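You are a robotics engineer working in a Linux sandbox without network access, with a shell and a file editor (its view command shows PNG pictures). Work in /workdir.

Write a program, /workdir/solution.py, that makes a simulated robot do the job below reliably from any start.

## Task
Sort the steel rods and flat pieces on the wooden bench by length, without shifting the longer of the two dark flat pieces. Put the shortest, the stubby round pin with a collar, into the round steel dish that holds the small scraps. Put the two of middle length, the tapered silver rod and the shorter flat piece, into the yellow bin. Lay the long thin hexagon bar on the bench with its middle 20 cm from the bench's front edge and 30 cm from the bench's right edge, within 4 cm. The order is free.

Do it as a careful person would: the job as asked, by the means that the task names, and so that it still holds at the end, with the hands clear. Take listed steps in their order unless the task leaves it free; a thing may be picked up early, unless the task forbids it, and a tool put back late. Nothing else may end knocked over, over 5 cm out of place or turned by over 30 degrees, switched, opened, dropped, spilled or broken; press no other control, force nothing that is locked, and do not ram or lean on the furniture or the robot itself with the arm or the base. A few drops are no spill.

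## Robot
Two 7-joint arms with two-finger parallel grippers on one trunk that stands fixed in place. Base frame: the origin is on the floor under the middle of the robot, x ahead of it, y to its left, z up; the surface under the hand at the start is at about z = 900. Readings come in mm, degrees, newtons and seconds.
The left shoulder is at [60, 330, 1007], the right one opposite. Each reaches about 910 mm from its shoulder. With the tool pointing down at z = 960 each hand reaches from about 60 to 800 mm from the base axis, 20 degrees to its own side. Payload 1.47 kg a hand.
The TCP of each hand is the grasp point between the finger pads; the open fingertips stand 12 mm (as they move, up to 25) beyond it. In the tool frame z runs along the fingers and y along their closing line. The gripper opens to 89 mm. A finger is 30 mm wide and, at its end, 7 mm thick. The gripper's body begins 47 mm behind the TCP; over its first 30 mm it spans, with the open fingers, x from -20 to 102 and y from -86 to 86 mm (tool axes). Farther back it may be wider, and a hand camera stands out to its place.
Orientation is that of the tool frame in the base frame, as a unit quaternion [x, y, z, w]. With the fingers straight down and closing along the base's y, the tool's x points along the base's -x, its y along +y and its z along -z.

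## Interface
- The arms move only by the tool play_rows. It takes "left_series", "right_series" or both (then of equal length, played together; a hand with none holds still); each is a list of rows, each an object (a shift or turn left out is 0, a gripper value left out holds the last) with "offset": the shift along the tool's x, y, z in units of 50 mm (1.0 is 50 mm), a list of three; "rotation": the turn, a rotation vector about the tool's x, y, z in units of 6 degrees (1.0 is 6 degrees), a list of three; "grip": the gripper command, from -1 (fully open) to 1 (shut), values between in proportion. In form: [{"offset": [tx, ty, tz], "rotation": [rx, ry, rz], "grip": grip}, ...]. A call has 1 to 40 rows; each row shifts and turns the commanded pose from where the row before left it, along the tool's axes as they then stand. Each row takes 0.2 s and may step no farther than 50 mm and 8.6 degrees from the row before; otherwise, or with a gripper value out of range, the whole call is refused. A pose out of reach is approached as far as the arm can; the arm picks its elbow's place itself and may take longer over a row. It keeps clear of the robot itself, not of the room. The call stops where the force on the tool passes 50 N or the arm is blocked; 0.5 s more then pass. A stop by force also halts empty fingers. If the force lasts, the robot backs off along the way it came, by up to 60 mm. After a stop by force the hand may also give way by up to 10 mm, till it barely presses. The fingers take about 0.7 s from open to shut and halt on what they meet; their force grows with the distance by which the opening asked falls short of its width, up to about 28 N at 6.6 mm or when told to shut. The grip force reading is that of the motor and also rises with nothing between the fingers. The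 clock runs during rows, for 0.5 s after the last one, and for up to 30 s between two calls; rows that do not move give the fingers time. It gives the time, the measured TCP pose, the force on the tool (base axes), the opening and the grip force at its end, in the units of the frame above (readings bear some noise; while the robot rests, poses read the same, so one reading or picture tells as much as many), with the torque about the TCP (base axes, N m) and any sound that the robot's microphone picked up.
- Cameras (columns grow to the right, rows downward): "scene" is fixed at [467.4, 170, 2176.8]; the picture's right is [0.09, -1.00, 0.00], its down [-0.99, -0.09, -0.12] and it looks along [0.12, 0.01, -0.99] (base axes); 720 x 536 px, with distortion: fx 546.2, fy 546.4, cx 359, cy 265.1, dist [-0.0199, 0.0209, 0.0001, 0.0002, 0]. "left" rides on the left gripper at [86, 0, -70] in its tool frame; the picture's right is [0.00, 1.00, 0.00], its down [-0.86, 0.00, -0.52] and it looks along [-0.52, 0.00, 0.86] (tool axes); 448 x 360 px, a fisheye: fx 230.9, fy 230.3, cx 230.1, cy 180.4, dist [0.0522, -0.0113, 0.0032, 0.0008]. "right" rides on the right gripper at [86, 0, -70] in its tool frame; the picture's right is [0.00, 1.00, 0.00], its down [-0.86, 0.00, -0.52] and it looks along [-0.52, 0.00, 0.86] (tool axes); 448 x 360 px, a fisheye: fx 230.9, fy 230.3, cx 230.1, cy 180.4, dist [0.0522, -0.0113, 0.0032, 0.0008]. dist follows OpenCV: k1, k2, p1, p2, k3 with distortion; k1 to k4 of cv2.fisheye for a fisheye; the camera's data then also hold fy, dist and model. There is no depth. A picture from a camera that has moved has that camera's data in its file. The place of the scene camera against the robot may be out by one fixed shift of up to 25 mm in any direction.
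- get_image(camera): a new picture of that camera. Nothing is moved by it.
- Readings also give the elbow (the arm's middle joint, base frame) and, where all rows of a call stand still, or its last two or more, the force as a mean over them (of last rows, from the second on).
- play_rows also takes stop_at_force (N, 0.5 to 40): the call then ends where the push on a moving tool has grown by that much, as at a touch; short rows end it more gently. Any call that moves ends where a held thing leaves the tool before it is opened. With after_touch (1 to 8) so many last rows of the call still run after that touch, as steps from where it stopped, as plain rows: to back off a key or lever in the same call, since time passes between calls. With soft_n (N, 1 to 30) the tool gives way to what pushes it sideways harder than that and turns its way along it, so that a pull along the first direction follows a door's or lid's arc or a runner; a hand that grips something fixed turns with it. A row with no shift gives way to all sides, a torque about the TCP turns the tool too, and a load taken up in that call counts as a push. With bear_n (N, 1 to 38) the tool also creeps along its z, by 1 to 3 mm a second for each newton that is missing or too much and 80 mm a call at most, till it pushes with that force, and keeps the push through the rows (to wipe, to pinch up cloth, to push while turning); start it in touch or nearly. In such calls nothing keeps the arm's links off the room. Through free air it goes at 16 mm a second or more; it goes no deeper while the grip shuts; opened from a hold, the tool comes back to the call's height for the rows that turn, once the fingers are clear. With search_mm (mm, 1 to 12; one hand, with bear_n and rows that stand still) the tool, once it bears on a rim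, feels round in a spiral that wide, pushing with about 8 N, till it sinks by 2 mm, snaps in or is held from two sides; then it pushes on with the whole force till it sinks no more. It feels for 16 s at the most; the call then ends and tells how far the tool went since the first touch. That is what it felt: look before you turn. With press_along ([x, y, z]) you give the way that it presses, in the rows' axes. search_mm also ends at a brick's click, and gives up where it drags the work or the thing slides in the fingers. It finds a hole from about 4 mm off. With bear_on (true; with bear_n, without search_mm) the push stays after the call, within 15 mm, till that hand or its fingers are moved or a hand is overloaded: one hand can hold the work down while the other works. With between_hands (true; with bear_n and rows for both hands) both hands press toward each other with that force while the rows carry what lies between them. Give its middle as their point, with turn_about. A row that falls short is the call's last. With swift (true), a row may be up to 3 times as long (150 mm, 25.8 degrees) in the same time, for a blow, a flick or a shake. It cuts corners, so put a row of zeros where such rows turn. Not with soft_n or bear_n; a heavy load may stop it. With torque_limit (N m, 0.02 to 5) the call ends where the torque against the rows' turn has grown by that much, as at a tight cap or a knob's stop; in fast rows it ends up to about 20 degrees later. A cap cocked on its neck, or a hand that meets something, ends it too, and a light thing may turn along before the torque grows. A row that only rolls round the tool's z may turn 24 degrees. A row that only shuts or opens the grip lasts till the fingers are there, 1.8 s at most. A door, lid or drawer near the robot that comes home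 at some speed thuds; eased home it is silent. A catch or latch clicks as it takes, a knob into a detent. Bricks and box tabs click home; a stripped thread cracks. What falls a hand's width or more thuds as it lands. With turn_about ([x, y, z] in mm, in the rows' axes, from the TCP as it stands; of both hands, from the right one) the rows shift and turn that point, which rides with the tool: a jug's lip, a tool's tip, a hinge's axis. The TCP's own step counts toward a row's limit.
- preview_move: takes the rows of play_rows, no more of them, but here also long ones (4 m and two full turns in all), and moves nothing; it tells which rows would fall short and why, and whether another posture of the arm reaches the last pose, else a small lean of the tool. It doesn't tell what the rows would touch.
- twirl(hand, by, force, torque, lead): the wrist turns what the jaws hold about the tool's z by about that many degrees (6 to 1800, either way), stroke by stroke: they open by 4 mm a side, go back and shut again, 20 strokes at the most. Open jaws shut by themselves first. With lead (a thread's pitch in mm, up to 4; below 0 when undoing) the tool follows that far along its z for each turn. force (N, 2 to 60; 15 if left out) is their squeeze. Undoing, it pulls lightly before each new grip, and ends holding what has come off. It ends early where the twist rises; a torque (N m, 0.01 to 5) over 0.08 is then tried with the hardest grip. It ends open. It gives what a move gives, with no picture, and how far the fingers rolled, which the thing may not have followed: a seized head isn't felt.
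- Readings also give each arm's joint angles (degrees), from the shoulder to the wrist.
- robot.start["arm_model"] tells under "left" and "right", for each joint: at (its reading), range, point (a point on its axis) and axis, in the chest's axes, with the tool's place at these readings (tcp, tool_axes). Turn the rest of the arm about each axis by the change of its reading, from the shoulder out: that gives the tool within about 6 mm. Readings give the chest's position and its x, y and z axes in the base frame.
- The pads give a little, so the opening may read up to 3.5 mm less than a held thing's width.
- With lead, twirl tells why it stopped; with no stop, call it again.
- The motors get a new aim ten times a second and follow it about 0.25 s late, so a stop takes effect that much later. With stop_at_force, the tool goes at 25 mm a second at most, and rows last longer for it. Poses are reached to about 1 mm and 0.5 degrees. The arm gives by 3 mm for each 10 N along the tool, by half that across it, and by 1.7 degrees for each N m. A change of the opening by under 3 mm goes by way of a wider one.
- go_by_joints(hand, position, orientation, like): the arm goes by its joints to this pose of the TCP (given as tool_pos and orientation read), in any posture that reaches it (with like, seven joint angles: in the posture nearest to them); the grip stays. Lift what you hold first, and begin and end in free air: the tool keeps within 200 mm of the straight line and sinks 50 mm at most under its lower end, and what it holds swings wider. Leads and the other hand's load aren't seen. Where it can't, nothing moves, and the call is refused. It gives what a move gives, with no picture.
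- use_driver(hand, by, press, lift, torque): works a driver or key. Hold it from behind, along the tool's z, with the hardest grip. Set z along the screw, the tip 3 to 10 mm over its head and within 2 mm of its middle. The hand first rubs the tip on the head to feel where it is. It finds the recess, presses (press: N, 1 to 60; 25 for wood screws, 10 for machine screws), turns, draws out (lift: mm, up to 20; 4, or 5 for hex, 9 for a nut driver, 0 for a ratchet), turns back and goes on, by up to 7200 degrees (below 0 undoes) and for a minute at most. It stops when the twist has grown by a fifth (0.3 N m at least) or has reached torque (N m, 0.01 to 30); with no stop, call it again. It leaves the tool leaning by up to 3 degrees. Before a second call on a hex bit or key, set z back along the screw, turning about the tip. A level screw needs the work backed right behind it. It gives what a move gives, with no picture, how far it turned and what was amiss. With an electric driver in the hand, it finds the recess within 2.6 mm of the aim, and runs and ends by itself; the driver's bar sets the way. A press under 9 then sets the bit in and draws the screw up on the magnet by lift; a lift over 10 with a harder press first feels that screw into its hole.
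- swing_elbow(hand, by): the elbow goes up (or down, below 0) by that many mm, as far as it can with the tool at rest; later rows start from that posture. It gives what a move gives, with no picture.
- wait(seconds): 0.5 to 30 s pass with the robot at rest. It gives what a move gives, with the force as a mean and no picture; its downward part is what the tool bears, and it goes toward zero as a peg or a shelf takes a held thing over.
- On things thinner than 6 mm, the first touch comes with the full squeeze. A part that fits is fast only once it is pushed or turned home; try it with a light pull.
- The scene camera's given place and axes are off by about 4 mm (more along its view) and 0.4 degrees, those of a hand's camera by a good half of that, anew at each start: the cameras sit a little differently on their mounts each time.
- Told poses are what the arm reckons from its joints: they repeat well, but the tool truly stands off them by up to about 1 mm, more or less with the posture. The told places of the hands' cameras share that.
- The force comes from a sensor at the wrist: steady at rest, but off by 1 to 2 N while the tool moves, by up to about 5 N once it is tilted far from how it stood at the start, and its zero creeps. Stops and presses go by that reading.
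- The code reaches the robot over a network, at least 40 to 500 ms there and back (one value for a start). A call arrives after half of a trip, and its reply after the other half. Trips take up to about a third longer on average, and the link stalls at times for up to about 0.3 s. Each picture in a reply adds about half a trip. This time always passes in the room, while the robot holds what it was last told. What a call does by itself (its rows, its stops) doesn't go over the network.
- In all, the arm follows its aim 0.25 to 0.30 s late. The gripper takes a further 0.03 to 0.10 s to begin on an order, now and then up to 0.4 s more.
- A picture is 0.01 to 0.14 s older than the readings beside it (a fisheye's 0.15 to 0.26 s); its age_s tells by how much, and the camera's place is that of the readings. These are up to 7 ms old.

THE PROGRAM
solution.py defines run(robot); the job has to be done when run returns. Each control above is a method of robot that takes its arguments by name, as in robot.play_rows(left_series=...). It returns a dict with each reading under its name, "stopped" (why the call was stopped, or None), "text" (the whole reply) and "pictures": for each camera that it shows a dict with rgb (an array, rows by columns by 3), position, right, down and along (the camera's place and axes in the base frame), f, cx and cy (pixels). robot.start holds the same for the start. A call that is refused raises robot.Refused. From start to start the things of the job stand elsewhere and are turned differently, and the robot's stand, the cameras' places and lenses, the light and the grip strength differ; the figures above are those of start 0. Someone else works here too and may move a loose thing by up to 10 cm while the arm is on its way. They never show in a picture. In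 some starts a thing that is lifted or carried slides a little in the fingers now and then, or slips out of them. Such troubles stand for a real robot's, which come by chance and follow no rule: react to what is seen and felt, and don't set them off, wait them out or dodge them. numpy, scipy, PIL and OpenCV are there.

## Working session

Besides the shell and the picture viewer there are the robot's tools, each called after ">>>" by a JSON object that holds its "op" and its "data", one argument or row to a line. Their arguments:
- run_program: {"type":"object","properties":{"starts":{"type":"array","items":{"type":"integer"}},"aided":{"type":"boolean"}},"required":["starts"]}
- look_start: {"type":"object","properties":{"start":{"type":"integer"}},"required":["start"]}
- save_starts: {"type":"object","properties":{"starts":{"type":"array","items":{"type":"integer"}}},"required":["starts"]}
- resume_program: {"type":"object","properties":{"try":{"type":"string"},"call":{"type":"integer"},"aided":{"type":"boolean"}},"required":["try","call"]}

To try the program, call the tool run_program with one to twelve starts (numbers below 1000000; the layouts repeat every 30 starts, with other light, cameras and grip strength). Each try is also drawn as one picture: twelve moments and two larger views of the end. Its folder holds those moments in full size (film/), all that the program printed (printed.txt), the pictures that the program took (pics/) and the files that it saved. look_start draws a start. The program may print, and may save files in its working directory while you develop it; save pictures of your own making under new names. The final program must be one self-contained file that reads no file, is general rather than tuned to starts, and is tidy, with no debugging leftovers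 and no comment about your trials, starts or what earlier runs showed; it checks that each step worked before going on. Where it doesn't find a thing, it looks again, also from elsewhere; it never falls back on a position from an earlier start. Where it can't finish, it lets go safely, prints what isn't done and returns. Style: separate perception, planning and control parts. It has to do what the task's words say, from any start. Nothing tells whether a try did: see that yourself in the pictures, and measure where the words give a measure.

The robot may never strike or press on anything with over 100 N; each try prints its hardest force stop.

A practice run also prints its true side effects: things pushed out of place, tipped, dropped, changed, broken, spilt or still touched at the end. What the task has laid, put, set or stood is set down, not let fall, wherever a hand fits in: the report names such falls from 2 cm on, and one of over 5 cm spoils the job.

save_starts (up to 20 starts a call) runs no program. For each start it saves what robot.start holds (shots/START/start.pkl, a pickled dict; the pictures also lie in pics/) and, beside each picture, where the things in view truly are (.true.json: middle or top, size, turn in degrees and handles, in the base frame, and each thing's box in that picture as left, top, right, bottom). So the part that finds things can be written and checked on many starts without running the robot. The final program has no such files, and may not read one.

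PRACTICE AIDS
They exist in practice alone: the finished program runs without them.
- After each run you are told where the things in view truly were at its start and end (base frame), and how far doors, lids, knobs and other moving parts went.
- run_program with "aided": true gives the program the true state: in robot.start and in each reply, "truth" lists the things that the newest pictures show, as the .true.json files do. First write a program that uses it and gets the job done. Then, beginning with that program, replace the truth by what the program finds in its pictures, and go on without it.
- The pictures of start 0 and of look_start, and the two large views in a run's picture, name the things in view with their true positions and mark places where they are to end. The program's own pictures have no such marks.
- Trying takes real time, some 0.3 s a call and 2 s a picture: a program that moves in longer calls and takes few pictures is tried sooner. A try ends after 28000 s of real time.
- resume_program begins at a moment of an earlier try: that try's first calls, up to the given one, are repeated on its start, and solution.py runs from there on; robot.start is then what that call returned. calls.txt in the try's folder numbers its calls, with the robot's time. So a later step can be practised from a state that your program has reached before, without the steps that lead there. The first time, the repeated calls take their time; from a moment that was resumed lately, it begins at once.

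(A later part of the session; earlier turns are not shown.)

```bash
cd /workdir; cat src/p2_plan.py
```

```text
# ======================================================================================
# Planning
# ======================================================================================

WANTED_ROOM = np.array([8.0, 15.0, 20.0, 35.0, 8.0])    # by group of spheres
TRAVEL_ROOM, EDGE_ROOM, LIFT = 30.0, 100.0, 40.0
SIDES = {"left": 1, "right": -1}
GOALS = {PIN: DISH, SHORT_FLAT: BIN, ROD: BIN, HEX_BAR: None}
NUDGE_LEAN, NUDGE_BACK, NUDGE_OUT = 8.0, 7.0, 4.0

Load = namedtuple("Load", "name hold width")            # hold: the piece's pose in the tool frame
Grasp = namedtuple("Grasp", "hover tool opening load cost")
Placing = namedtuple("Placing", "path opening way_out cost")    # path: from hovering to resting
Route = namedtuple("Route", "out across joints into")   # straight out, across by the joints, straight in
Plan = namedtuple("Plan", "side grasp final cost")      # final: goal, not a stop on the way


def close(a, b):
    distance, angle = apart(a, b)
    return distance < 14 and angle < 7


def detour(pose, near):
    if near is None or close(pose, near):
        return 0.0
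    return 0.8 + apart(pose, near)[1] / 300


def rest_pose(side):
    return tool_pose((270, 560 * SIDES[side], 1220), 40 * SIDES[side], 10)


def survey_row(x, height, tilt, variant):
    """Tool poses that hold the cameras over a line along the bench, each turned halfway from
    ahead to outward. The variants stand a little apart."""
    dx, dy = ((0, 0), (-35, 50), (-15, -50))[variant % 3]
    row = []
    for side, y in (("left", 150), ("left", 460), ("right", -150), ("right", -450)):
        eye = np.array([x + dx, y + dy, BENCH_Z + height])
        heading = bearing(eye - 330 * SIDES[side] * Y) / 2
        row.append((side, tool_pose(eye, heading, tilt) @ shift(-CAMERA_MOUNT)))
    return row


class Arm:
    """Joint model of one arm. It works with the elbow up, the third joint at zero."""

    LINK_RADII = np.array([60, 60, 60, 62, 60, 52, 46, 44, 48, 48], float)

    def __init__(self, start, side):
        model = start["arm_model"][side]
        chest = shift(start["chest position"])
        chest[:3, :3] = np.array(start["chest axes"]).T
        self.reference = np.array(model["at"])
        self.points = carry(chest, np.array(model["point"]))
        self.axes = unit(np.array(model["axis"]) @ chest[:3, :3].T)
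        tool = shift(model["tcp"])
        tool[:3, :3] = Rotation.from_matrix(np.array(model["tool_axes"]).T).as_matrix()
        self.tool = chest @ tool
        self.shoulder = self.points[0]
        self.sense = np.sign(self.axes[0, 2])

    def chain(self, joints):
        """Tool poses, joint points and joint axes for rows of joint angles."""
        moved = np.tile(np.eye(4), (len(joints), 1, 1))
        points, axes = [], []
        for point, axis, angle in zip(self.points, self.axes, np.radians(joints - self.reference).T):
            points.append(moved[:, :3, :3] @ point + moved[:, :3, 3])
            axes.append(moved[:, :3, :3] @ axis)
            cross = np.cross(np.eye(3), axis)
            step = np.tile(np.eye(4), (len(joints), 1, 1))
            step[:, :3, :3] += (np.sin(angle)[:, None, None] * cross
                                + (1 - np.cos(angle))[:, None, None] * (cross @ cross))
            step[:, :3, 3] = point - step[:, :3, :3] @ point
            moved = moved @ step
        return moved @ self.tool, np.stack(points, axis=1), np.stack(axes, axis=1)

    def solve(self, tools):
        """Joint angles for tool poses, and whether each is reached well within the limits."""
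        azimuth = bearing(tools[:, :3, 3] - 245 * tools[:, :3, 2] - self.shoulder)
        joints = np.tile([0.0, 10, 0, 85, 0, 60, 0], (len(tools), 1))
        joints[:, 0] = self.sense * azimuth
        joints[:, 6] = -self.sense * wrapped(bearing(tools[:, :3, 1]) + 90 - azimuth)
        free, busy = [0, 1, 3, 4, 5, 6], np.arange(len(tools))
        for _ in range(25):
            reached, points, axes = self.chain(joints[busy])
            twist = Rotation.from_matrix(tools[busy, :3, :3] @ reached[:, :3, :3].transpose(0, 2, 1))
            error = np.hstack([tools[busy, :3, 3] - reached[:, :3, 3], 200 * twist.as_rotvec()])
            columns = np.dstack([np.cross(axes, reached[:, None, :3, 3] - points), 200 * axes])[:, free]
            step = np.linalg.solve(columns @ columns.transpose(0, 2, 1) + 9 * np.eye(6),
                                   columns @ error[..., None])[..., 0]
            step = np.degrees(step) / np.maximum(1, np.abs(step).max(axis=1, keepdims=True) / 0.4)
            joints[np.ix_(busy, free)] += step
            busy = busy[np.linalg.norm(error, axis=1) > 0.1]
            if not len(busy):
                break
        joints[:, 6] = wrapped(joints[:, 6])
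        good = np.all((joints > [-130, -100, -1, 36, -85, -15, -160])
                      & (joints < [130, 95, 1, 165, 85, 165, 160]), axis=1)
        good[busy] = False
        return joints, good

    def links(self, joints):
        """Centres of the spheres that cover the arm from the shoulder to the wrist."""
        tools, points, _ = self.chain(joints)
        shoulder, upper, elbow, wrist = (points[:, i] for i in (1, 2, 3, 4))
        behind = tools[:, :3, 3] - 235 * tools[:, :3, 2]
        centres = [shoulder + share * (upper - shoulder) for share in (0.3, 0.6, 0.9)]
        centres += [elbow + share * (wrist - elbow) for share in (0, 0.2, 0.4, 0.6, 0.8, 1)]
        return np.stack(centres + [(wrist + behind) / 2], axis=1)


class Planner:
    """Chooses grasps, placings and routes that keep the arms clear of the layout."""

    def __init__(self, arms, layout):
        self.arms, self.layout = arms, layout
        self.failed = []        # tool poses of grasps that did not work

    # ---- clearance -------------------------------------------------------------------

    def room(self, side, tools, joints, opening, load=None, without=(), touching=False):
        """Clearance of each group of spheres at each pose; touching frees fingers and load
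        from the bench top."""
        spheres = hand_spheres(opening)
        if load is not None:
            skin = carry(load.hold, SHAPES[load.name].skin())
            spheres = np.vstack([spheres, np.c_[skin, np.zeros(len(skin)), np.full(len(skin), LOAD)]])
            without = (load.name, *without)
        arm = self.arms[side]
        centres = np.hstack([carry(tools, spheres[:, :3]), arm.links(joints)])
        radii = np.r_[spheres[:, 3], arm.LINK_RADII]
        groups = np.r_[spheres[:, 4], np.full(len(arm.LINK_RADII), LINKS)]
        height = centres[..., 2] - BENCH_Z
        if touching:
            height[:, (groups == FINGERS) | (groups == LOAD)] = np.inf
        gaps = np.minimum(self.layout.distance(centres, without, horizon=100.0), height) - radii
        return np.stack([gaps[:, groups == group].min(axis=1, initial=99.0) for group in range(5)], axis=1)

    def rate(self, side, paths, opening, load=None, without=()):
        """Cost of each of several equally long tool paths; infinite if it cannot be done."""
        paths = np.asarray(paths)
        count, length = paths.shape[:2]
        joints, good = self.arms[side].solve(paths.reshape(-1, 4, 4))
        joints = joints.reshape(count, length, 7)
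        good = good.reshape(count, length).all(axis=1) & (np.ptp(joints[..., 6], axis=1) < 90)
        costs = np.full(count, np.inf)
        if good.any():
            joints = joints[good]
            room = self.room(side, paths[good].reshape(-1, 4, 4), joints.reshape(-1, 7),
                             opening, load, without, touching=True)
            room = room.reshape(-1, length, 5).min(axis=1)
            strain = np.stack([(55 - joints[..., 3]) / 19, (np.abs(joints[..., 4]) - 25) / 40,
                               (18 - joints[..., 5]) / 18, (np.abs(joints[..., 6]) - 135) / 25],
                              axis=-1).max(axis=1)
            cost = 4 * (np.clip(1 - room / WANTED_ROOM, 0, None) ** 2).sum(axis=1)
            cost += (np.clip(strain, 0, None) ** 2).sum(axis=1)
            costs[good] = np.where(room.min(axis=1) > 0, cost, np.inf)
        return costs

    # ---- viewpoints ------------------------------------------------------------------

    def close_views(self, place):
        """Up to three clear tool poses, well apart, from which a camera sees a place closely."""
        options = []
        for side, arm in self.arms.items():
            outward = bearing(place - arm.shoulder)
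            tools = [shift((*place[:2], BENCH_Z + height)) @ turn(Z, outward + swing) @ shift(-back * X)
                     @ tool_pose((0, 0, 0), 0, 23 + np.degrees(np.arctan2(back, height))) @ shift(-CAMERA_MOUNT)
                     for swing, back, height in product((0, -30, 30), (0, 80, 160, 240), (270, 330))]
            for tool, cost in zip(tools, self.rate(side, [[tool] for tool in tools], FULL_OPENING)):
                eye = carry(tool, CAMERA_MOUNT[None])[0]
                options.append((cost + np.linalg.norm(eye - place) / 200, side, tool, eye))
        chosen = []
        for cost, side, tool, eye in sorted(options, key=lambda option: option[0]):
            if cost < 3 and all(np.linalg.norm((eye - other)[:2]) > 70 for _, _, other in chosen):
                chosen.append((side, tool, eye))
        return [(side, tool) for side, tool, _ in chosen[:3]]

    # ---- grasps ----------------------------------------------------------------------

    def standing_pin_grasps(self, side):
        """Round the shaft, under the head, or by the head itself, from any side."""
        foot = self.layout.poses[PIN][:3, 3]
        outward = bearing(foot - self.arms[side].shoulder)
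        styles = [(tilt, (tilt - 65) / 2, height, 25.0, 0.0)
                  for tilt, height in product((40, 45, 50, 55, 60, 65), (43, 55))]
        styles += [(tilt, -5 * np.sin(np.radians(tilt)), 95 + 5 * np.cos(np.radians(tilt)), 36.0, 1.0)
                   for tilt in (0, 20, 35, 45, 55, 62)]
        for tilt, ahead, height, width, cost in styles:
            relative = tool_pose((ahead, 0, height), 0, tilt)
            for swing in (0, -12, 12, -25, 25, -40, 40, -55, 55) + (-90, 90) * (tilt == 0):
                tool = shift(foot) @ turn(Z, outward + swing) @ relative
                for hover in (tool @ shift(-80 * Z), shift(75 * Z) @ tool @ shift(-25 * Z)):
                    yield Grasp(hover, tool, 58.0, Load(PIN, inverse(relative), width),
                                cost + (swing / 60) ** 2)

    def lying_grasps(self, name):
        """From above, across the piece, near its centre of mass; the tool may lean along it."""
        pose, piece = self.layout.poses[name], PIECES[name]
        axis = pose[:3, 2] if name == PIN else pose[:3, 0]
        centre = carry(pose, piece.centre[None])[0]
        if name == PIN:
            styles = [(1, tilt, offset, 0.0) for tilt, offset in ((-30, -3), (-38, -6), (-45, -8))]
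            styles += [(flip, 0, -5, 0.5) for flip in (1, -1)]
        else:
            offsets = {SHORT_FLAT: (13, -13), ROD: (0, -8), HEX_BAR: (0,)}[name]
            styles = [(flip, tilt, offset, (tilt / 22) ** 2)
                      for flip, tilt, offset in product((1, -1), (0, 7, -7, 14, -14, 22, -22), offsets)]
        under = {PIN: 16.0, SHORT_FLAT: 10.0, ROD: 11.0, HEX_BAR: 9.0}[name]
        for (flip, tilt, offset, cost), (gap, shallow) in product(styles, ((13.0, 0), (7.0, 0), (7.0, 5))):
            point = centre + offset * axis
            lean = np.radians(abs(tilt))
            lowest = max(point[2] - under, BENCH_Z + 1.5) + shallow
            height = lowest + fingertip(piece.width) * np.cos(lean) + FINGER_HALF_WIDTH * np.sin(lean)
            tool = tool_pose(point, bearing(flip * axis), tilt)
            tool = tool @ shift(-Z * (height - point[2]) / np.cos(lean))
            if name == SHORT_FLAT and flip * offset < 0:
                cost += 1.5     # the end under the camera would be out of its view
            if name == ROD:
                cost += 0.3 * (flip < 0) + 0.2 * (offset != 0)
            hover = shift(65 * Z) @ tool
            yield Grasp(hover, tool, piece.width + 2 * gap,
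                        Load(name, inverse(tool) @ pose, piece.width), cost + shallow / 2)

    def grasps(self, side, name, near=None):
        """The possible grasps of a piece where it lies, the best first; those that start near
        a given pose are favoured."""
        standing = name == PIN and self.layout.poses[PIN][2, 2] > 0.7
        options = list(self.standing_pin_grasps(side) if standing else self.lying_grasps(name))
        rated = []
        for opening in {grasp.opening for grasp in options}:
            batch = [grasp for grasp in options if grasp.opening == opening]
            paths = [[*line(grasp.hover, grasp.tool, 4), shift(LIFT * Z) @ grasp.tool] for grasp in batch]
            for grasp, cost in zip(batch, self.rate(side, paths, opening)):
                if np.isfinite(cost):
                    cost += detour(grasp.hover, near) + 1.5 * sum(close(grasp.tool, tool) for tool in self.failed)
                    rated.append(grasp._replace(cost=grasp.cost + cost))
        return sorted(rated, key=lambda grasp: grasp.cost)

    # ---- placings --------------------------------------------------------------------

    def bin_paths(self, load):
        """Poses of a piece on its way into the bin. The flat piece is nearly as long as the
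        bin, so it goes in one end first and is levelled inside."""
        frame = self.layout.poses[BIN]
        other = ROD if load.name == SHORT_FLAT else SHORT_FLAT
        floor = BIN_FLOOR + self.layout.inside(other, BIN) * 2 * SHAPES[other].high[2]
        end, half = SHAPES[load.name].high[[0, 2]]
        for facing in (0, 180):
            if load.name == ROD:
                for along in (0, -8, 8):
                    heights = np.r_[np.linspace(BIN_RIM + 22, floor + 22, 4), floor] + half
                    yield [frame @ shift((along, 0, z)) @ turn(Z, facing) for z in heights], abs(along) / 40
                continue
            for sense, slope in product((-1, 1), (20, 14)):
                foot = shift((-sense * end, 0, half)) @ turn(Z, facing)
                stages = [(BIN_RIM + 20, 15, slope), (BIN_RIM - 25, 14, slope), (floor + 55, 6, slope),
                          (floor + 16, 1.5, slope), (floor + 12, 1.5, slope / 2), (floor + 12, 2, 0), (floor, 2, 0)]
                path = []
                for z, gap, angle in stages:
                    gap += 2 * half * np.sin(np.radians(angle))
                    corner = shift((sense * (BIN_INNER_END - gap), 0, z)) @ turn(Y, sense * angle)
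                    path.append(frame @ corner @ foot)
                yield path, 0.4 * (sense > 0) + 0.5 * (slope < 20)

    def upright_pin(self, side, load, foot, swing):
        """Pose of the held pin standing at a place, with the tool pointing outward."""
        fingers = load.hold[2, :3] + 0.01 * load.hold[0, :3]
        return shift(foot) @ turn(Z, bearing(foot - self.arms[side].shoulder) + swing - bearing(fingers))

    def dish_paths(self, side, load):
        """Poses of the pin on its way into the dish: in low from the front, because of the shelf."""
        foot = self.layout.poses[DISH][:3, 3] + DISH_FLOOR * Z
        over = DISH_RIM - DISH_FLOOR + 10
        for swing in (0, -8, 8, -16, 16, -25, 25):
            rest = self.upright_pin(side, load, foot, swing)
            inward = -unit((rest @ inverse(load.hold))[:3, 2] * (1, 1, 0))
            stages = ((115, over + 5), (75, over), (34, over), (15, 21), (0, 18), (0, 0))
            yield [shift(back * inward + up * Z) @ rest for back, up in stages], (swing / 25) ** 2

    def nudges(self, side, load, resting):
        """Tool poses and strokes, as far as they can be done: the pin, leaning a little, goes out
        from the middle of the dish and pushes scraps aside with the low edge of its collar."""
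        foot = (resting @ load.hold)[:3, 3]
        lean_of_tool = np.hypot(resting[0, 2], resting[1, 2])
        nudges = []
        for ahead, aside in np.array([(1, 1), (-1, -1), (1, -1), (-1, 1)]) * NUDGE_LEAN / np.sqrt(2):
            tool = resting @ turn(Y, -ahead) @ turn(Z, aside / max(lean_of_tool, 0.4))
            pin = tool @ load.hold
            way = unit(pin[:3, 2] * (1, 1, 0))
            start = shift(foot - pin[:3, 3] - NUDGE_BACK * way + 3 * Z) @ tool
            nudges.append((start, (NUDGE_BACK + NUDGE_OUT) * way))
        paths = [[shift(16 * Z) @ start, shift(stroke) @ start] for start, stroke in nudges]
        costs = self.rate(side, paths, load.width, load)
        return [nudge for nudge, cost in zip(nudges, costs) if np.isfinite(cost)]

    def bench_paths(self, side, load, spots, near):
        """Poses of a piece that is set down on the bench top at one of the spots."""
        present = load.hold if near is None else near @ load.hold
        yaws = bearing(long_axis(load.name, present)) + np.arange(0, 360, 15 if len(spots) == 1 else 45)
        for spot, cost in spots:
            if load.name == PIN and abs(load.hold[2, 2]) > 0.2:
                rests = [self.upright_pin(side, load, spot, swing) for swing in (0, -25, 25)]
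            elif load.name == PIN:
                rests = [shift(spot + 21 * Z) @ turn(Z, yaw) @ turn(Y, 90) @ shift(-55 * Z)
                         @ turn(Z, -bearing(load.hold[2, :3])) for yaw in yaws]
            else:
                rests = [shift(spot + SHAPES[load.name].high[2] * Z) @ turn(Z, yaw) for yaw in yaws]
            for rest in rests:
                x, y, _ = (carry(rest, SHAPES[load.name].skin()) - self.layout.corner).T
                if x.min() > 10 and y.min() > 10:
                    yield [shift(z * Z) @ rest for z in (45, 12, 0)], cost + 0.3 * (x.min() < 40)

    def free_spots(self, load, near):
        """Open places of the bench top: right under the load, and where both arms reach."""
        grid = np.array([(x, y, BENCH_Z) for x in np.arange(self.layout.corner[0] + EDGE_ROOM, 720, 40)
                         for y in np.arange(-280, 330, 40)])
        room = self.layout.distance(grid + 10 * Z, without=(load.name,), horizon=150.0)
        reach = np.max([np.linalg.norm((grid - arm.shoulder)[:, :2], axis=1) for arm in self.arms.values()], axis=0)
        costs = (1 - room / 150) * 3 + np.clip(reach - 650, 0, None) / 60
        spots = []
        if near is not None:
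            below = np.array([*carry(near @ load.hold, 55 * Z[None] * (load.name == PIN))[0, :2], BENCH_Z])
            costs += np.linalg.norm(grid - below, axis=1) / 200
            spots.append((below, 0.0))
        return spots + [(grid[i], costs[i]) for i in np.argsort(costs)[:24]]

    def ranked(self, side, load, options, near, without=()):
        """The tool paths that can carry a load along the given paths, with costs, the best first."""
        options = [(np.array(path) @ inverse(load.hold), cost) for path, cost in options]
        costs = self.rate(side, [path for path, _ in options], load.width, load, without) if options else []
        options = [(path, cost + more + detour(path[0], near))
                   for (path, cost), more in zip(options, costs) if np.isfinite(more)]
        return sorted(options, key=lambda option: option[1])

    def on_bench(self, load, path, cost):
        """A placing on the bench top: the fingers open wide and leave the way they fit."""
        if load.name == PIN:
            return Placing(path, 58.0, [path[-1] @ shift(-80 * Z)], cost)
        return Placing(path, load.width + 20, [shift(65 * Z) @ path[-1]], cost)

    def placing(self, side, load, near=None):
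        """The best way to put a held piece at its goal."""
        if load.name == HEX_BAR:
            options = self.bench_paths(side, load, [(self.layout.bar_place(), 0.0)], near)
        else:
            options = self.dish_paths(side, load) if load.name == PIN else self.bin_paths(load)
        without = [name for name in PIECES if self.layout.inside(name, BIN)]
        for path, cost in self.ranked(side, load, options, near, without):
            if load.name == HEX_BAR:
                return self.on_bench(load, path, cost)
            if load.name == PIN:
                return Placing(path, 58.0, path[::-1], cost + 0.4 * (4 - len(self.nudges(side, load, path[-1]))))
            return Placing(path, load.width + 8, [shift((path[0, 2, 3] - path[-1, 2, 3]) * Z) @ path[-1]], cost)
        return None

    def stopover(self, side, load, near):
        """The best way to set a held piece down at a free spot, if possible at one from where
        it can then be taken to its goal."""
        options = self.ranked(side, load, self.bench_paths(side, load, self.free_spots(load, near), near), near)
        tried = []
        for path, cost in options:
            if len(tried) < 10 and not any(np.less(apart(path[-1], other), (60, 30)).all() for other in tried):
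                tried.append(path[-1])
                self.layout.poses[load.name] = path[-1] @ load.hold
                onward = self.direct_plan(load.name, self.all_grasps(load.name, SIDES))
                del self.layout.poses[load.name]
                if onward is not None and onward.cost < 8:
                    return self.on_bench(load, path, cost)
        return self.on_bench(load, *options[0]) if options else None

    # ---- plans -----------------------------------------------------------------------

    def all_grasps(self, name, sides, near=None):
        return {side: self.grasps(side, name, near) for side in sides}

    def direct_plan(self, name, grasps):
        """The best hand and grasp to take a piece to its goal."""
        best = None
        for side in grasps if GOALS[name] in (None, *self.layout.poses) else ():
            placings = {}
            for grasp in grasps[side]:
                if best is not None and grasp.cost >= best.cost:
                    break
                key = grasp.load.hold.round(2).tobytes()
                if key not in placings:
                    placings[key] = self.placing(side, grasp.load)
                if placings[key] and (best is None or grasp.cost + placings[key].cost < best.cost):
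                    best = Plan(side, grasp, True, grasp.cost + placings[key].cost)
        return best

    def plan(self, name, sides=tuple(SIDES), near=None):
        """The best hand and grasp to take a piece to its goal, or else to a stopover."""
        grasps = self.all_grasps(name, sides, near)
        firsts = [Plan(side, found[0], False, found[0].cost) for side, found in grasps.items() if found]
        return self.direct_plan(name, grasps) or min(firsts, key=lambda plan: plan.cost, default=None)

    # ---- routes ----------------------------------------------------------------------

    def off_the_edge(self, side, tool, load):
        """The way of a load from near the front edge to farther over the bench, as far as it is clear."""
        wanted = self.layout.corner[0] + EDGE_ROOM - (tool @ load.hold)[0, 3]
        for step in np.arange(wanted, 10, -15):
            path = line(tool, shift(step * X) @ tool, 5)
            if self.rate(side, [path], load.width, load)[0] < 0.5:
                return path[-1:]
        return []

    def exits(self, side, tool, opening, load):
        """Short straight ways up and inward from a pose: (length, room, poses, last joints)."""
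        arm = self.arms[side]
        inward = unit((arm.shoulder - tool[:3, 3]) * (1, 1, 0))
        found = []
        for up, back in product((0, 35, 70, 120, 180), (0, 50, 130)):
            poses = line(tool, shift(up * Z + back * inward) @ tool, 6)
            if back and load is not None and poses[-1, 0, 3] < self.layout.corner[0] + 40:
                continue        # a load stays over the bench
            joints, good = arm.solve(poses)
            if good[1:].all() or up + back == 0:
                room = self.room(side, poses, joints, opening, load).min(axis=1)
                found.append((np.hypot(up, back), room, poses, joints[-1]))
        return found

    def route(self, side, start, wrist, goal, opening, load=None):
        """A clear route between two tool poses. The wrist angle tells which way round the hand
        may turn."""
        arm = self.arms[side]
        if not arm.solve(goal[None])[1][0]:
            return None
        outs, ins = (self.exits(side, end, opening, load) for end in (start, goal))
        wanted = min(TRAVEL_ROOM, outs[0][1][0] - 2, ins[0][1][0] - 2)
        best, best_room = None, min(wanted, 4.0)
        for out, into in sorted(product(outs, ins), key=lambda pair: pair[0][0] + pair[1][0]):
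            room = min(out[1].min(), into[1].min())
            if room <= best_room and room < wanted:
                continue
            first = out[3].copy()
            first[6] = wrist + wrapped(first[6] - wrist)
            count = int(np.abs(into[3] - first).max() / 3) + 4
            joints = np.linspace(first, into[3], count)
            poses = arm.chain(joints)[0]
            poses[0], poses[-1] = out[2][-1], into[2][-1]
            across = self.room(side, poses, joints, opening, load).min(axis=1)
            away = np.minimum(*(np.linalg.norm(poses[:, :3, 3] - end[:3, 3], axis=1) for end in (start, goal)))
            shortfall = np.minimum(wanted + away / 5, TRAVEL_ROOM) - across
            room = min(room, wanted - shortfall.max())
            route = Route(out[2], poses, joints, into[2][::-1])
            if room >= wanted:
                return route
            if room > best_room:
                best, best_room = route, room
        return best
```

```bash
cd /workdir; cat src/p3_control.py src/p4_job.py
```

```text
# ======================================================================================
# Control
# ======================================================================================

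ROW_MM, ROW_DEGREES, ROWS_PER_CALL = 50.0, 6.0, 40
GRIP_TOLERANCE = 5.5


class Setback(Exception):
    """A step did not work out; the job has to look again and try anew."""


class Hand:
    """One arm with its gripper and camera."""

    def __init__(self, robot, side):
        self.robot, self.side = robot, side
        self.opening, self.load = FULL_OPENING, None
        self.read(robot.start)
        self.aim = self.pose
        self.tare()

    def read(self, reply):
        self.pose = shift(reply[f"{self.side}_tool_pos"])
        self.pose[:3, :3] = Rotation.from_quat(reply[f"{self.side}_orientation"]).as_matrix()
        self.joints = np.array(reply[f"{self.side}_joint angles"], float)
        self.width = reply[f"{self.side}_width"]
        self.wrench = np.r_[reply[f"{self.side}_ft_force"], reply[f"{self.side}_torque"]]

    def tare(self):
        self.zero = self.wrench

    def weight(self):
        return self.zero[2] - self.wrench[2]

    def lever(self):
        """Where the felt weight acts, as a level offset from the TCP."""
        torque = self.wrench[3:] - self.zero[3:]
        return 1000 * np.array([torque[1], -torque[0]]) / max(self.weight(), 1.0)

    def arrived(self, reply, aim):
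        """Take in the reply to a move and tell whether the hand is where it was sent."""
        self.read(reply)
        distance, angle = apart(self.pose, aim)
        there = reply["stopped"] is None and distance < 6 and angle < 3
        self.aim = aim if there else self.pose
        if self.load is not None and (not there or self.weight() < PIECES[self.load.name].weight / 2):
            self.read(self.robot.wait(seconds=0.5))
        if self.load is not None and not self.holds():
            raise Setback(f"the {self.load.name} has slipped from the fingers")
        return there

    def holds(self):
        return self.load is not None and abs(self.width - self.load.width) < GRIP_TOLERANCE

    def picture(self):
        return self.robot.get_image(camera=self.side)["pictures"][self.side]

    def grip(self, opening):
        if opening != self.opening:
            self.opening = opening
            command = float(np.clip(1 - 2 * opening / FULL_OPENING, -1, 1))
            self.read(self.robot.play_rows(**{f"{self.side}_series": [{"grip": command}]}))

    def waypoints(self, poses, pace, spin):
        """Evenly spaced poses along a path, at most pace mm and spin degrees apart."""
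        path = [self.aim, *poses]
        lengths = [max(np.divide(apart(a, b), (pace, spin))) + 1e-6 for a, b in zip(path, path[1:])]
        marks = np.cumsum([0.0] + lengths)
        if marks[-1] < 0.01:
            return []
        places = np.interp(np.linspace(0, marks[-1], int(np.ceil(marks[-1])) + 1)[1:], marks, range(len(path)))
        starts = np.minimum(places.astype(int), len(path) - 2)
        return [between(path[i], path[i + 1], place - i) for i, place in zip(starts, places)]

    def play(self, waypoints, **options):
        """Go through the waypoints in one call; False if it was stopped on the way."""
        rows = []
        for before, after in zip([self.aim, *waypoints], waypoints):
            step = inverse(before) @ after
            twist = Rotation.from_matrix(step[:3, :3]).as_rotvec(degrees=True)
            rows.append({"offset": (step[:3, 3] / ROW_MM).tolist(), "rotation": (twist / ROW_DEGREES).tolist()})
        return self.arrived(self.robot.play_rows(**{f"{self.side}_series": rows}, **options), waypoints[-1])

    def move(self, poses, pace=20.0, spin=4.0):
        """Follow a path that is known to be free."""
        waypoints = self.waypoints(poses, pace, spin)
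        for first in range(0, len(waypoints), ROWS_PER_CALL):
            if not self.play(waypoints[first:first + ROWS_PER_CALL]):
                raise Setback(f"the {self.side} arm was stopped on its way")

    def feel(self, poses, force, pace=5.0, spin=2.0):
        """Follow a path slowly; True if it ended early at a touch."""
        waypoints = self.waypoints(poses, pace, spin)
        return not all(self.play(waypoints[first:first + ROWS_PER_CALL], stop_at_force=force)
                       for first in range(0, len(waypoints), ROWS_PER_CALL))

    def swing(self, pose, joints):
        """Go by the joints to a pose in open air, into the given posture."""
        orientation = Rotation.from_matrix(pose[:3, :3]).as_quat().tolist()
        try:
            reply = self.robot.go_by_joints(hand=self.side, position=pose[:3, 3].tolist(),
                                            orientation=orientation, like=joints.tolist())
        except self.robot.Refused:
            return self.move([pose], pace=30.0, spin=6.0)
        if not self.arrived(reply, pose):
            raise Setback(f"the {self.side} arm was stopped on its way")

    def follow(self, route):
        """Travel along a route in short stretches, each ending with the elbow up. A load is
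        carried by rows, which are gentler and stop at once if it slips."""
        pace = 40.0 if self.load is None else 20.0
        self.move(route.out, pace)
        for part in np.array_split(range(len(route.joints)), len(route.joints) // 16 + 1):
            pose, joints = route.across[part[-1]], route.joints[part[-1]]
            if self.load is not None or close(pose, self.aim):
                self.move(route.across[part], pace)
            if not close(pose, self.aim) or abs(self.joints[2]) > 12:
                self.swing(pose, joints)
        self.move(route.into, pace)


# ======================================================================================
# The job
# ======================================================================================

MOST_ROUNDS, MOST_TRIES, MOST_REGRASPS = 40, 8, 2
TOUCH, BUMP = 2.5, 4.0      # newtons: setting a piece down, meeting something unforeseen


class Job:
    """Looks the bench over, then moves piece after piece and checks each step."""

    def __init__(self, robot):
        self.robot = robot
        self.layout = Layout()
        self.sight = Sight(self.layout)
        self.planner = Planner({side: Arm(robot.start, side) for side in SIDES}, self.layout)
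        self.hands = {side: Hand(robot, side) for side in SIDES}
        self.places = {}        # where each piece was last seen or held
        self.doubted = {}       # where a close view failed to show a piece
        self.fallen = set()     # pieces that slipped and have not been set down since
        self.tries, self.regrasps = Counter(), Counter()

    # ---- getting about and looking ---------------------------------------------------

    def route(self, hand, goal):
        return self.planner.route(hand.side, hand.aim, hand.joints[6], goal, hand.width, hand.load)

    def travel(self, hand, goal):
        route = self.route(hand, goal)
        if route is None:
            raise Setback(f"the {hand.side} hand has no clear way")
        hand.follow(route)

    def park(self, hand):
        if not close(hand.aim, rest_pose(hand.side)):
            self.travel(hand, rest_pose(hand.side))

    def take_turn(self, side):
        """Clear the way for one hand."""
        for hand in self.hands.values():
            if hand.side != side:
                self.park(hand)
        return self.hands[side]

    def unfold(self):
        for side in sorted(SIDES, key=lambda side: -SIDES[side] * self.hands[side].pose[1, 3]):
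            pose = rest_pose(side)
            self.hands[side].swing(pose, self.planner.arms[side].solve(pose[None])[0][0])

    def view(self, hand):
        return self.sight.view(hand.picture(), hand.side, hand.pose, hand.width)

    def views(self, viewpoints):
        """Pictures from those viewpoints that can be reached; the hand that is out goes first."""
        parked = {side: close(hand.aim, rest_pose(side)) for side, hand in self.hands.items()}
        views = []
        for side, pose in sorted(viewpoints, key=lambda viewpoint: (parked[viewpoint[0]], viewpoint[0])):
            hand = self.take_turn(side)
            route = self.route(hand, pose)
            if route is not None:
                hand.follow(route)
                hand.grip(FULL_OPENING)
                views.append(self.view(hand))
        return views

    def survey(self, variant, focus):
        """Look over the whole bench, each variant from other places, and closely where the piece
        in focus and any missing ones last were."""
        views, viewpoints = [], []
        if self.layout.corner is None:
            views = self.views(survey_row(400, 400, 25, variant))
            if not self.sight.find_bench(views):
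                raise Setback("the edges of the bench were not seen")
        front = self.layout.corner[0]
        if not views or front > 270:
            viewpoints += survey_row(front + 200, 380, 25, variant)
        viewpoints += survey_row(front + 395, 320, 40, variant)
        for name, place in self.places.items():
            if name == focus or name not in self.layout.poses:
                viewpoints += self.planner.close_views(place)
        self.sight.survey(views + self.views(viewpoints))
        self.places.update({name: middle_of(name, pose) for name, pose in self.layout.poses.items()})

    def still_there(self, hand, name):
        """Whether a piece is seen where it should be. A survey that has found it unmoved since
        overrules a close view that fails again."""
        if self.sight.confirm(self.view(hand), name):
            return True
        earlier, self.doubted[name] = self.doubted.get(name), middle_of(name, self.layout.poses[name])
        return earlier is not None and np.linalg.norm(earlier - self.doubted[name]) < 9

    # ---- picking up ------------------------------------------------------------------

    def hover(self, hand, plan):
        """Hover over a piece until a fresh look agrees with the plan."""
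        name = plan.grasp.load.name
        for _ in range(4):
            self.travel(hand, plan.grasp.hover)
            hand.grip(plan.grasp.opening)
            if not self.still_there(hand, name):
                raise Setback(f"the {name} is not where it was")
            plan = self.planner.plan(name, [hand.side], near=hand.aim)
            if plan is None:
                break
            if close(plan.grasp.hover, hand.aim):
                return plan
        raise Setback(f"no grasp of the {name} was found")

    def grasp(self, hand, grasp):
        """Reach round a piece and shut the fingers on it."""
        name = grasp.load.name
        hand.grip(grasp.opening)
        hand.tare()
        if not hand.feel([grasp.hover, grasp.tool], BUMP) and self.still_there(hand, name):
            hand.grip(0.0)
            if abs(hand.width - grasp.load.width) < GRIP_TOLERANCE:
                hand.load = grasp.load
                del self.layout.poses[name]
                return
            hand.grip(grasp.opening)
        self.planner.failed.append(grasp.tool)
        hand.move([grasp.hover], pace=12.0)
        raise Setback(f"the {name} was not met as planned")

    def lift(self, hand):
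        """Raise the load a little and make sure that it hangs freely, balanced and deep enough."""
        planned, gripped = hand.load, hand.width
        name, piece = planned.name, PIECES[planned.name]
        hand.move([shift(LIFT * Z) @ hand.aim], pace=8.0)
        hand.load = self.sight.in_hand(self.view(hand), planned)
        centre = carry(hand.pose @ hand.load.hold, piece.centre[None])[0] - hand.pose[:3, 3]
        balanced = 0.65 < hand.weight() / piece.weight < 1.5 and np.linalg.norm(hand.lever() - centre[:2]) < 25
        slide, swing = apart(hand.load.hold, planned.hold)
        firm = gripped - hand.width < 1.5 and (swing < 6 if name == PIN else slide < 8)
        if not (balanced and firm) and self.regrasps[name] < MOST_REGRASPS:
            self.regrasps[name] += 1
            raise Setback(f"the {name} does not sit well in the fingers")
        hand.move(self.planner.off_the_edge(hand.side, hand.aim, hand.load))

    # ---- setting down ----------------------------------------------------------------

    def bring(self, hand, final):
        """Carry the load until a fresh look agrees with the placing that was planned."""
        name, choose = hand.load.name, self.planner.placing if final else self.planner.stopover
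        placing = choose(hand.side, hand.load, hand.aim)
        for _ in range(4):
            if placing is None:
                break
            self.travel(hand, placing.path[0])
            view = self.view(hand)
            hand.load = self.sight.in_hand(view, hand.load)
            if final and GOALS[name] is not None and not self.sight.follow(view, GOALS[name], hand.load):
                raise Setback(f"the {GOALS[name]} is not where it was")
            placing = choose(hand.side, hand.load, hand.aim)
            if placing is not None and close(placing.path[0], hand.aim):
                return placing
        raise Setback(f"there is no way to set the {name} down as planned")

    def touch_down(self, hand, rest):
        """Lower the load until it is borne; how far above its planned rest that happened."""
        if not hand.feel([shift(-22 * Z) @ rest], TOUCH, pace=1.5):
            raise Setback(f"the {hand.load.name} found nothing to rest on")
        return hand.pose[2, 3] - rest[2, 3]

    def seat_pin(self, hand, rest):
        """Stand the pin on the floor of the dish. While it meets scraps instead, which it might
        topple from, ease them aside."""
        above = shift(16 * Z)
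        for _ in range(2):
            if self.touch_down(hand, rest) < 4:
                return
            for start, stroke in self.planner.nudges(hand.side, hand.load, rest):
                hand.move([above @ rest, above @ start], pace=8.0, spin=3.0)
                self.touch_down(hand, start)
                raised = shift(1.0 * Z) @ hand.aim
                hand.move([raised], pace=2.0)
                hand.feel([shift(stroke) @ raised], BUMP, pace=2.0)
                hand.move([above @ raised], pace=8.0)
            hand.move([above @ rest], pace=8.0, spin=3.0)
        self.touch_down(hand, rest)

    def release(self, hand, opening):
        """Open the fingers, at first only a little, and note where the piece is left."""
        (name, hold, _), hand.load = hand.load, None
        self.layout.poses[name] = settled(name, hand.pose @ hold)
        self.places[name] = middle_of(name, self.layout.poses[name])
        self.fallen.discard(name)
        hand.grip(hand.width + 4)
        hand.grip(opening)

    def set_down(self, hand, placing, final, last_try=False):
        """Lower the load along a placing and let go; False, drawn back, if something is in its way.
        Low in the bin, it may come to rest on what lies there."""
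        name, (*way_in, rest) = hand.load.name, placing.path
        hand.move(way_in[:1])
        if hand.feel(way_in[1:], BUMP):
            low = final and GOALS[name] == BIN and (hand.pose @ hand.load.hold)[2, 3] < BENCH_Z + 55
            if not (low and (name == ROD or last_try)):
                nearest = int(np.argmin([apart(pose, hand.pose)[0] for pose in way_in]))
                hand.move([shift(8 * Z) @ hand.aim, *way_in[:max(nearest, 1)][::-1]], pace=10.0)
                return False
        elif final and name == PIN:
            self.seat_pin(hand, rest)
        else:
            self.touch_down(hand, rest)
        self.release(hand, placing.opening)
        hand.move(placing.way_out, pace=12.0)
        if not self.still_there(hand, name):
            raise Setback(f"the {name} is not seen as it was set down")
        return True

    def move_piece(self, plan):
        hand = self.take_turn(plan.side)
        plan = self.hover(hand, plan)
        self.grasp(hand, plan.grasp)
        self.lift(hand)
        for last_try in (False, False, True):
            if self.set_down(hand, self.bring(hand, plan.final), plan.final, last_try):
                return
        raise Setback(f"something is in the way of the {hand.load.name}")

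    def let_go(self, hand):
        """Empty a hand: set its load down at a free spot, or else right where it is."""
        if hand.holds():
            try:
                self.set_down(hand, self.bring(hand, False), False)
            except Setback as setback:
                print(f"Note: {setback}.")
        if hand.holds():
            hand.feel([shift((BENCH_Z - hand.pose[2, 3]) * Z) @ hand.aim], TOUCH, pace=3.0)
            self.release(hand, hand.width + 14)
        if hand.load is not None:
            (name, hold, width), hand.load = hand.load, None
            self.places[name] = middle_of(name, hand.pose @ hold)
            self.fallen.add(name)
            hand.grip(width)

    # ---- the whole -------------------------------------------------------------------

    def left_to_do(self):
        return [name for name in GOALS if not self.layout.sorted(name)]

    def next_plan(self):
        """The first piece that is easily taken to its goal, or else the least awkward move. The
        flat piece goes into the bin before the rod if it can. What fell is set down anew."""
        plans = []
        for name in GOALS:
            wanted = name in self.fallen or not self.layout.sorted(name)
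            known = name in self.layout.poses and GOALS[name] in (None, *self.layout.poses)
            plan = self.planner.plan(name) if wanted and known and self.tries[name] < MOST_TRIES else None
            if plan is not None:
                early = name == ROD and not self.layout.sorted(SHORT_FLAT)
                plans.append((plan.cost + 20 * early + 40 * (not plan.final), plan))
                if plans[-1][0] < 6:
                    break
        return min(plans, key=lambda entry: entry[0])[1] if plans else None

    def work(self):
        """Move pieces while the layout is known; survey at first, after a setback and at the end."""
        informed, focus, surveys = False, None, 0
        for variant in range(MOST_ROUNDS):
            try:
                plan = self.next_plan() if informed else None
                if plan is not None:
                    focus, surveys = plan.grasp.load.name, 0
                    self.tries[focus] += 1
                    self.move_piece(plan)
                    focus = None
                elif surveys < (4 if self.left_to_do() or not informed else 1):
                    surveys += 1
                    for hand in self.hands.values():
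                        self.let_go(hand)
                    self.survey(variant, focus)
                    informed = True
                else:
                    return
            except Setback as setback:
                print(f"Looking again: {setback}.")
                informed = False

    def finish(self):
        for hand in self.hands.values():
            try:
                self.let_go(hand)
                self.park(hand)
            except (Setback, self.robot.Refused) as trouble:
                print(f"The {hand.side} hand stays where it is: {trouble}.")
        for name in GOALS:
            if not self.layout.sorted(name):
                print(f"Not done: the {name} was not seen at its goal.")
            elif name in self.fallen:
                print(f"Not done properly: the {name} fell to its goal and could not be taken up again.")
            else:
                print(f"Done: the {name} is at its goal.")


def run(robot):
    job = Job(robot)
    try:
        job.unfold()
        job.work()
    except (Setback, robot.Refused) as trouble:
        print(f"Giving up: {trouble}.")
    job.finish()
```

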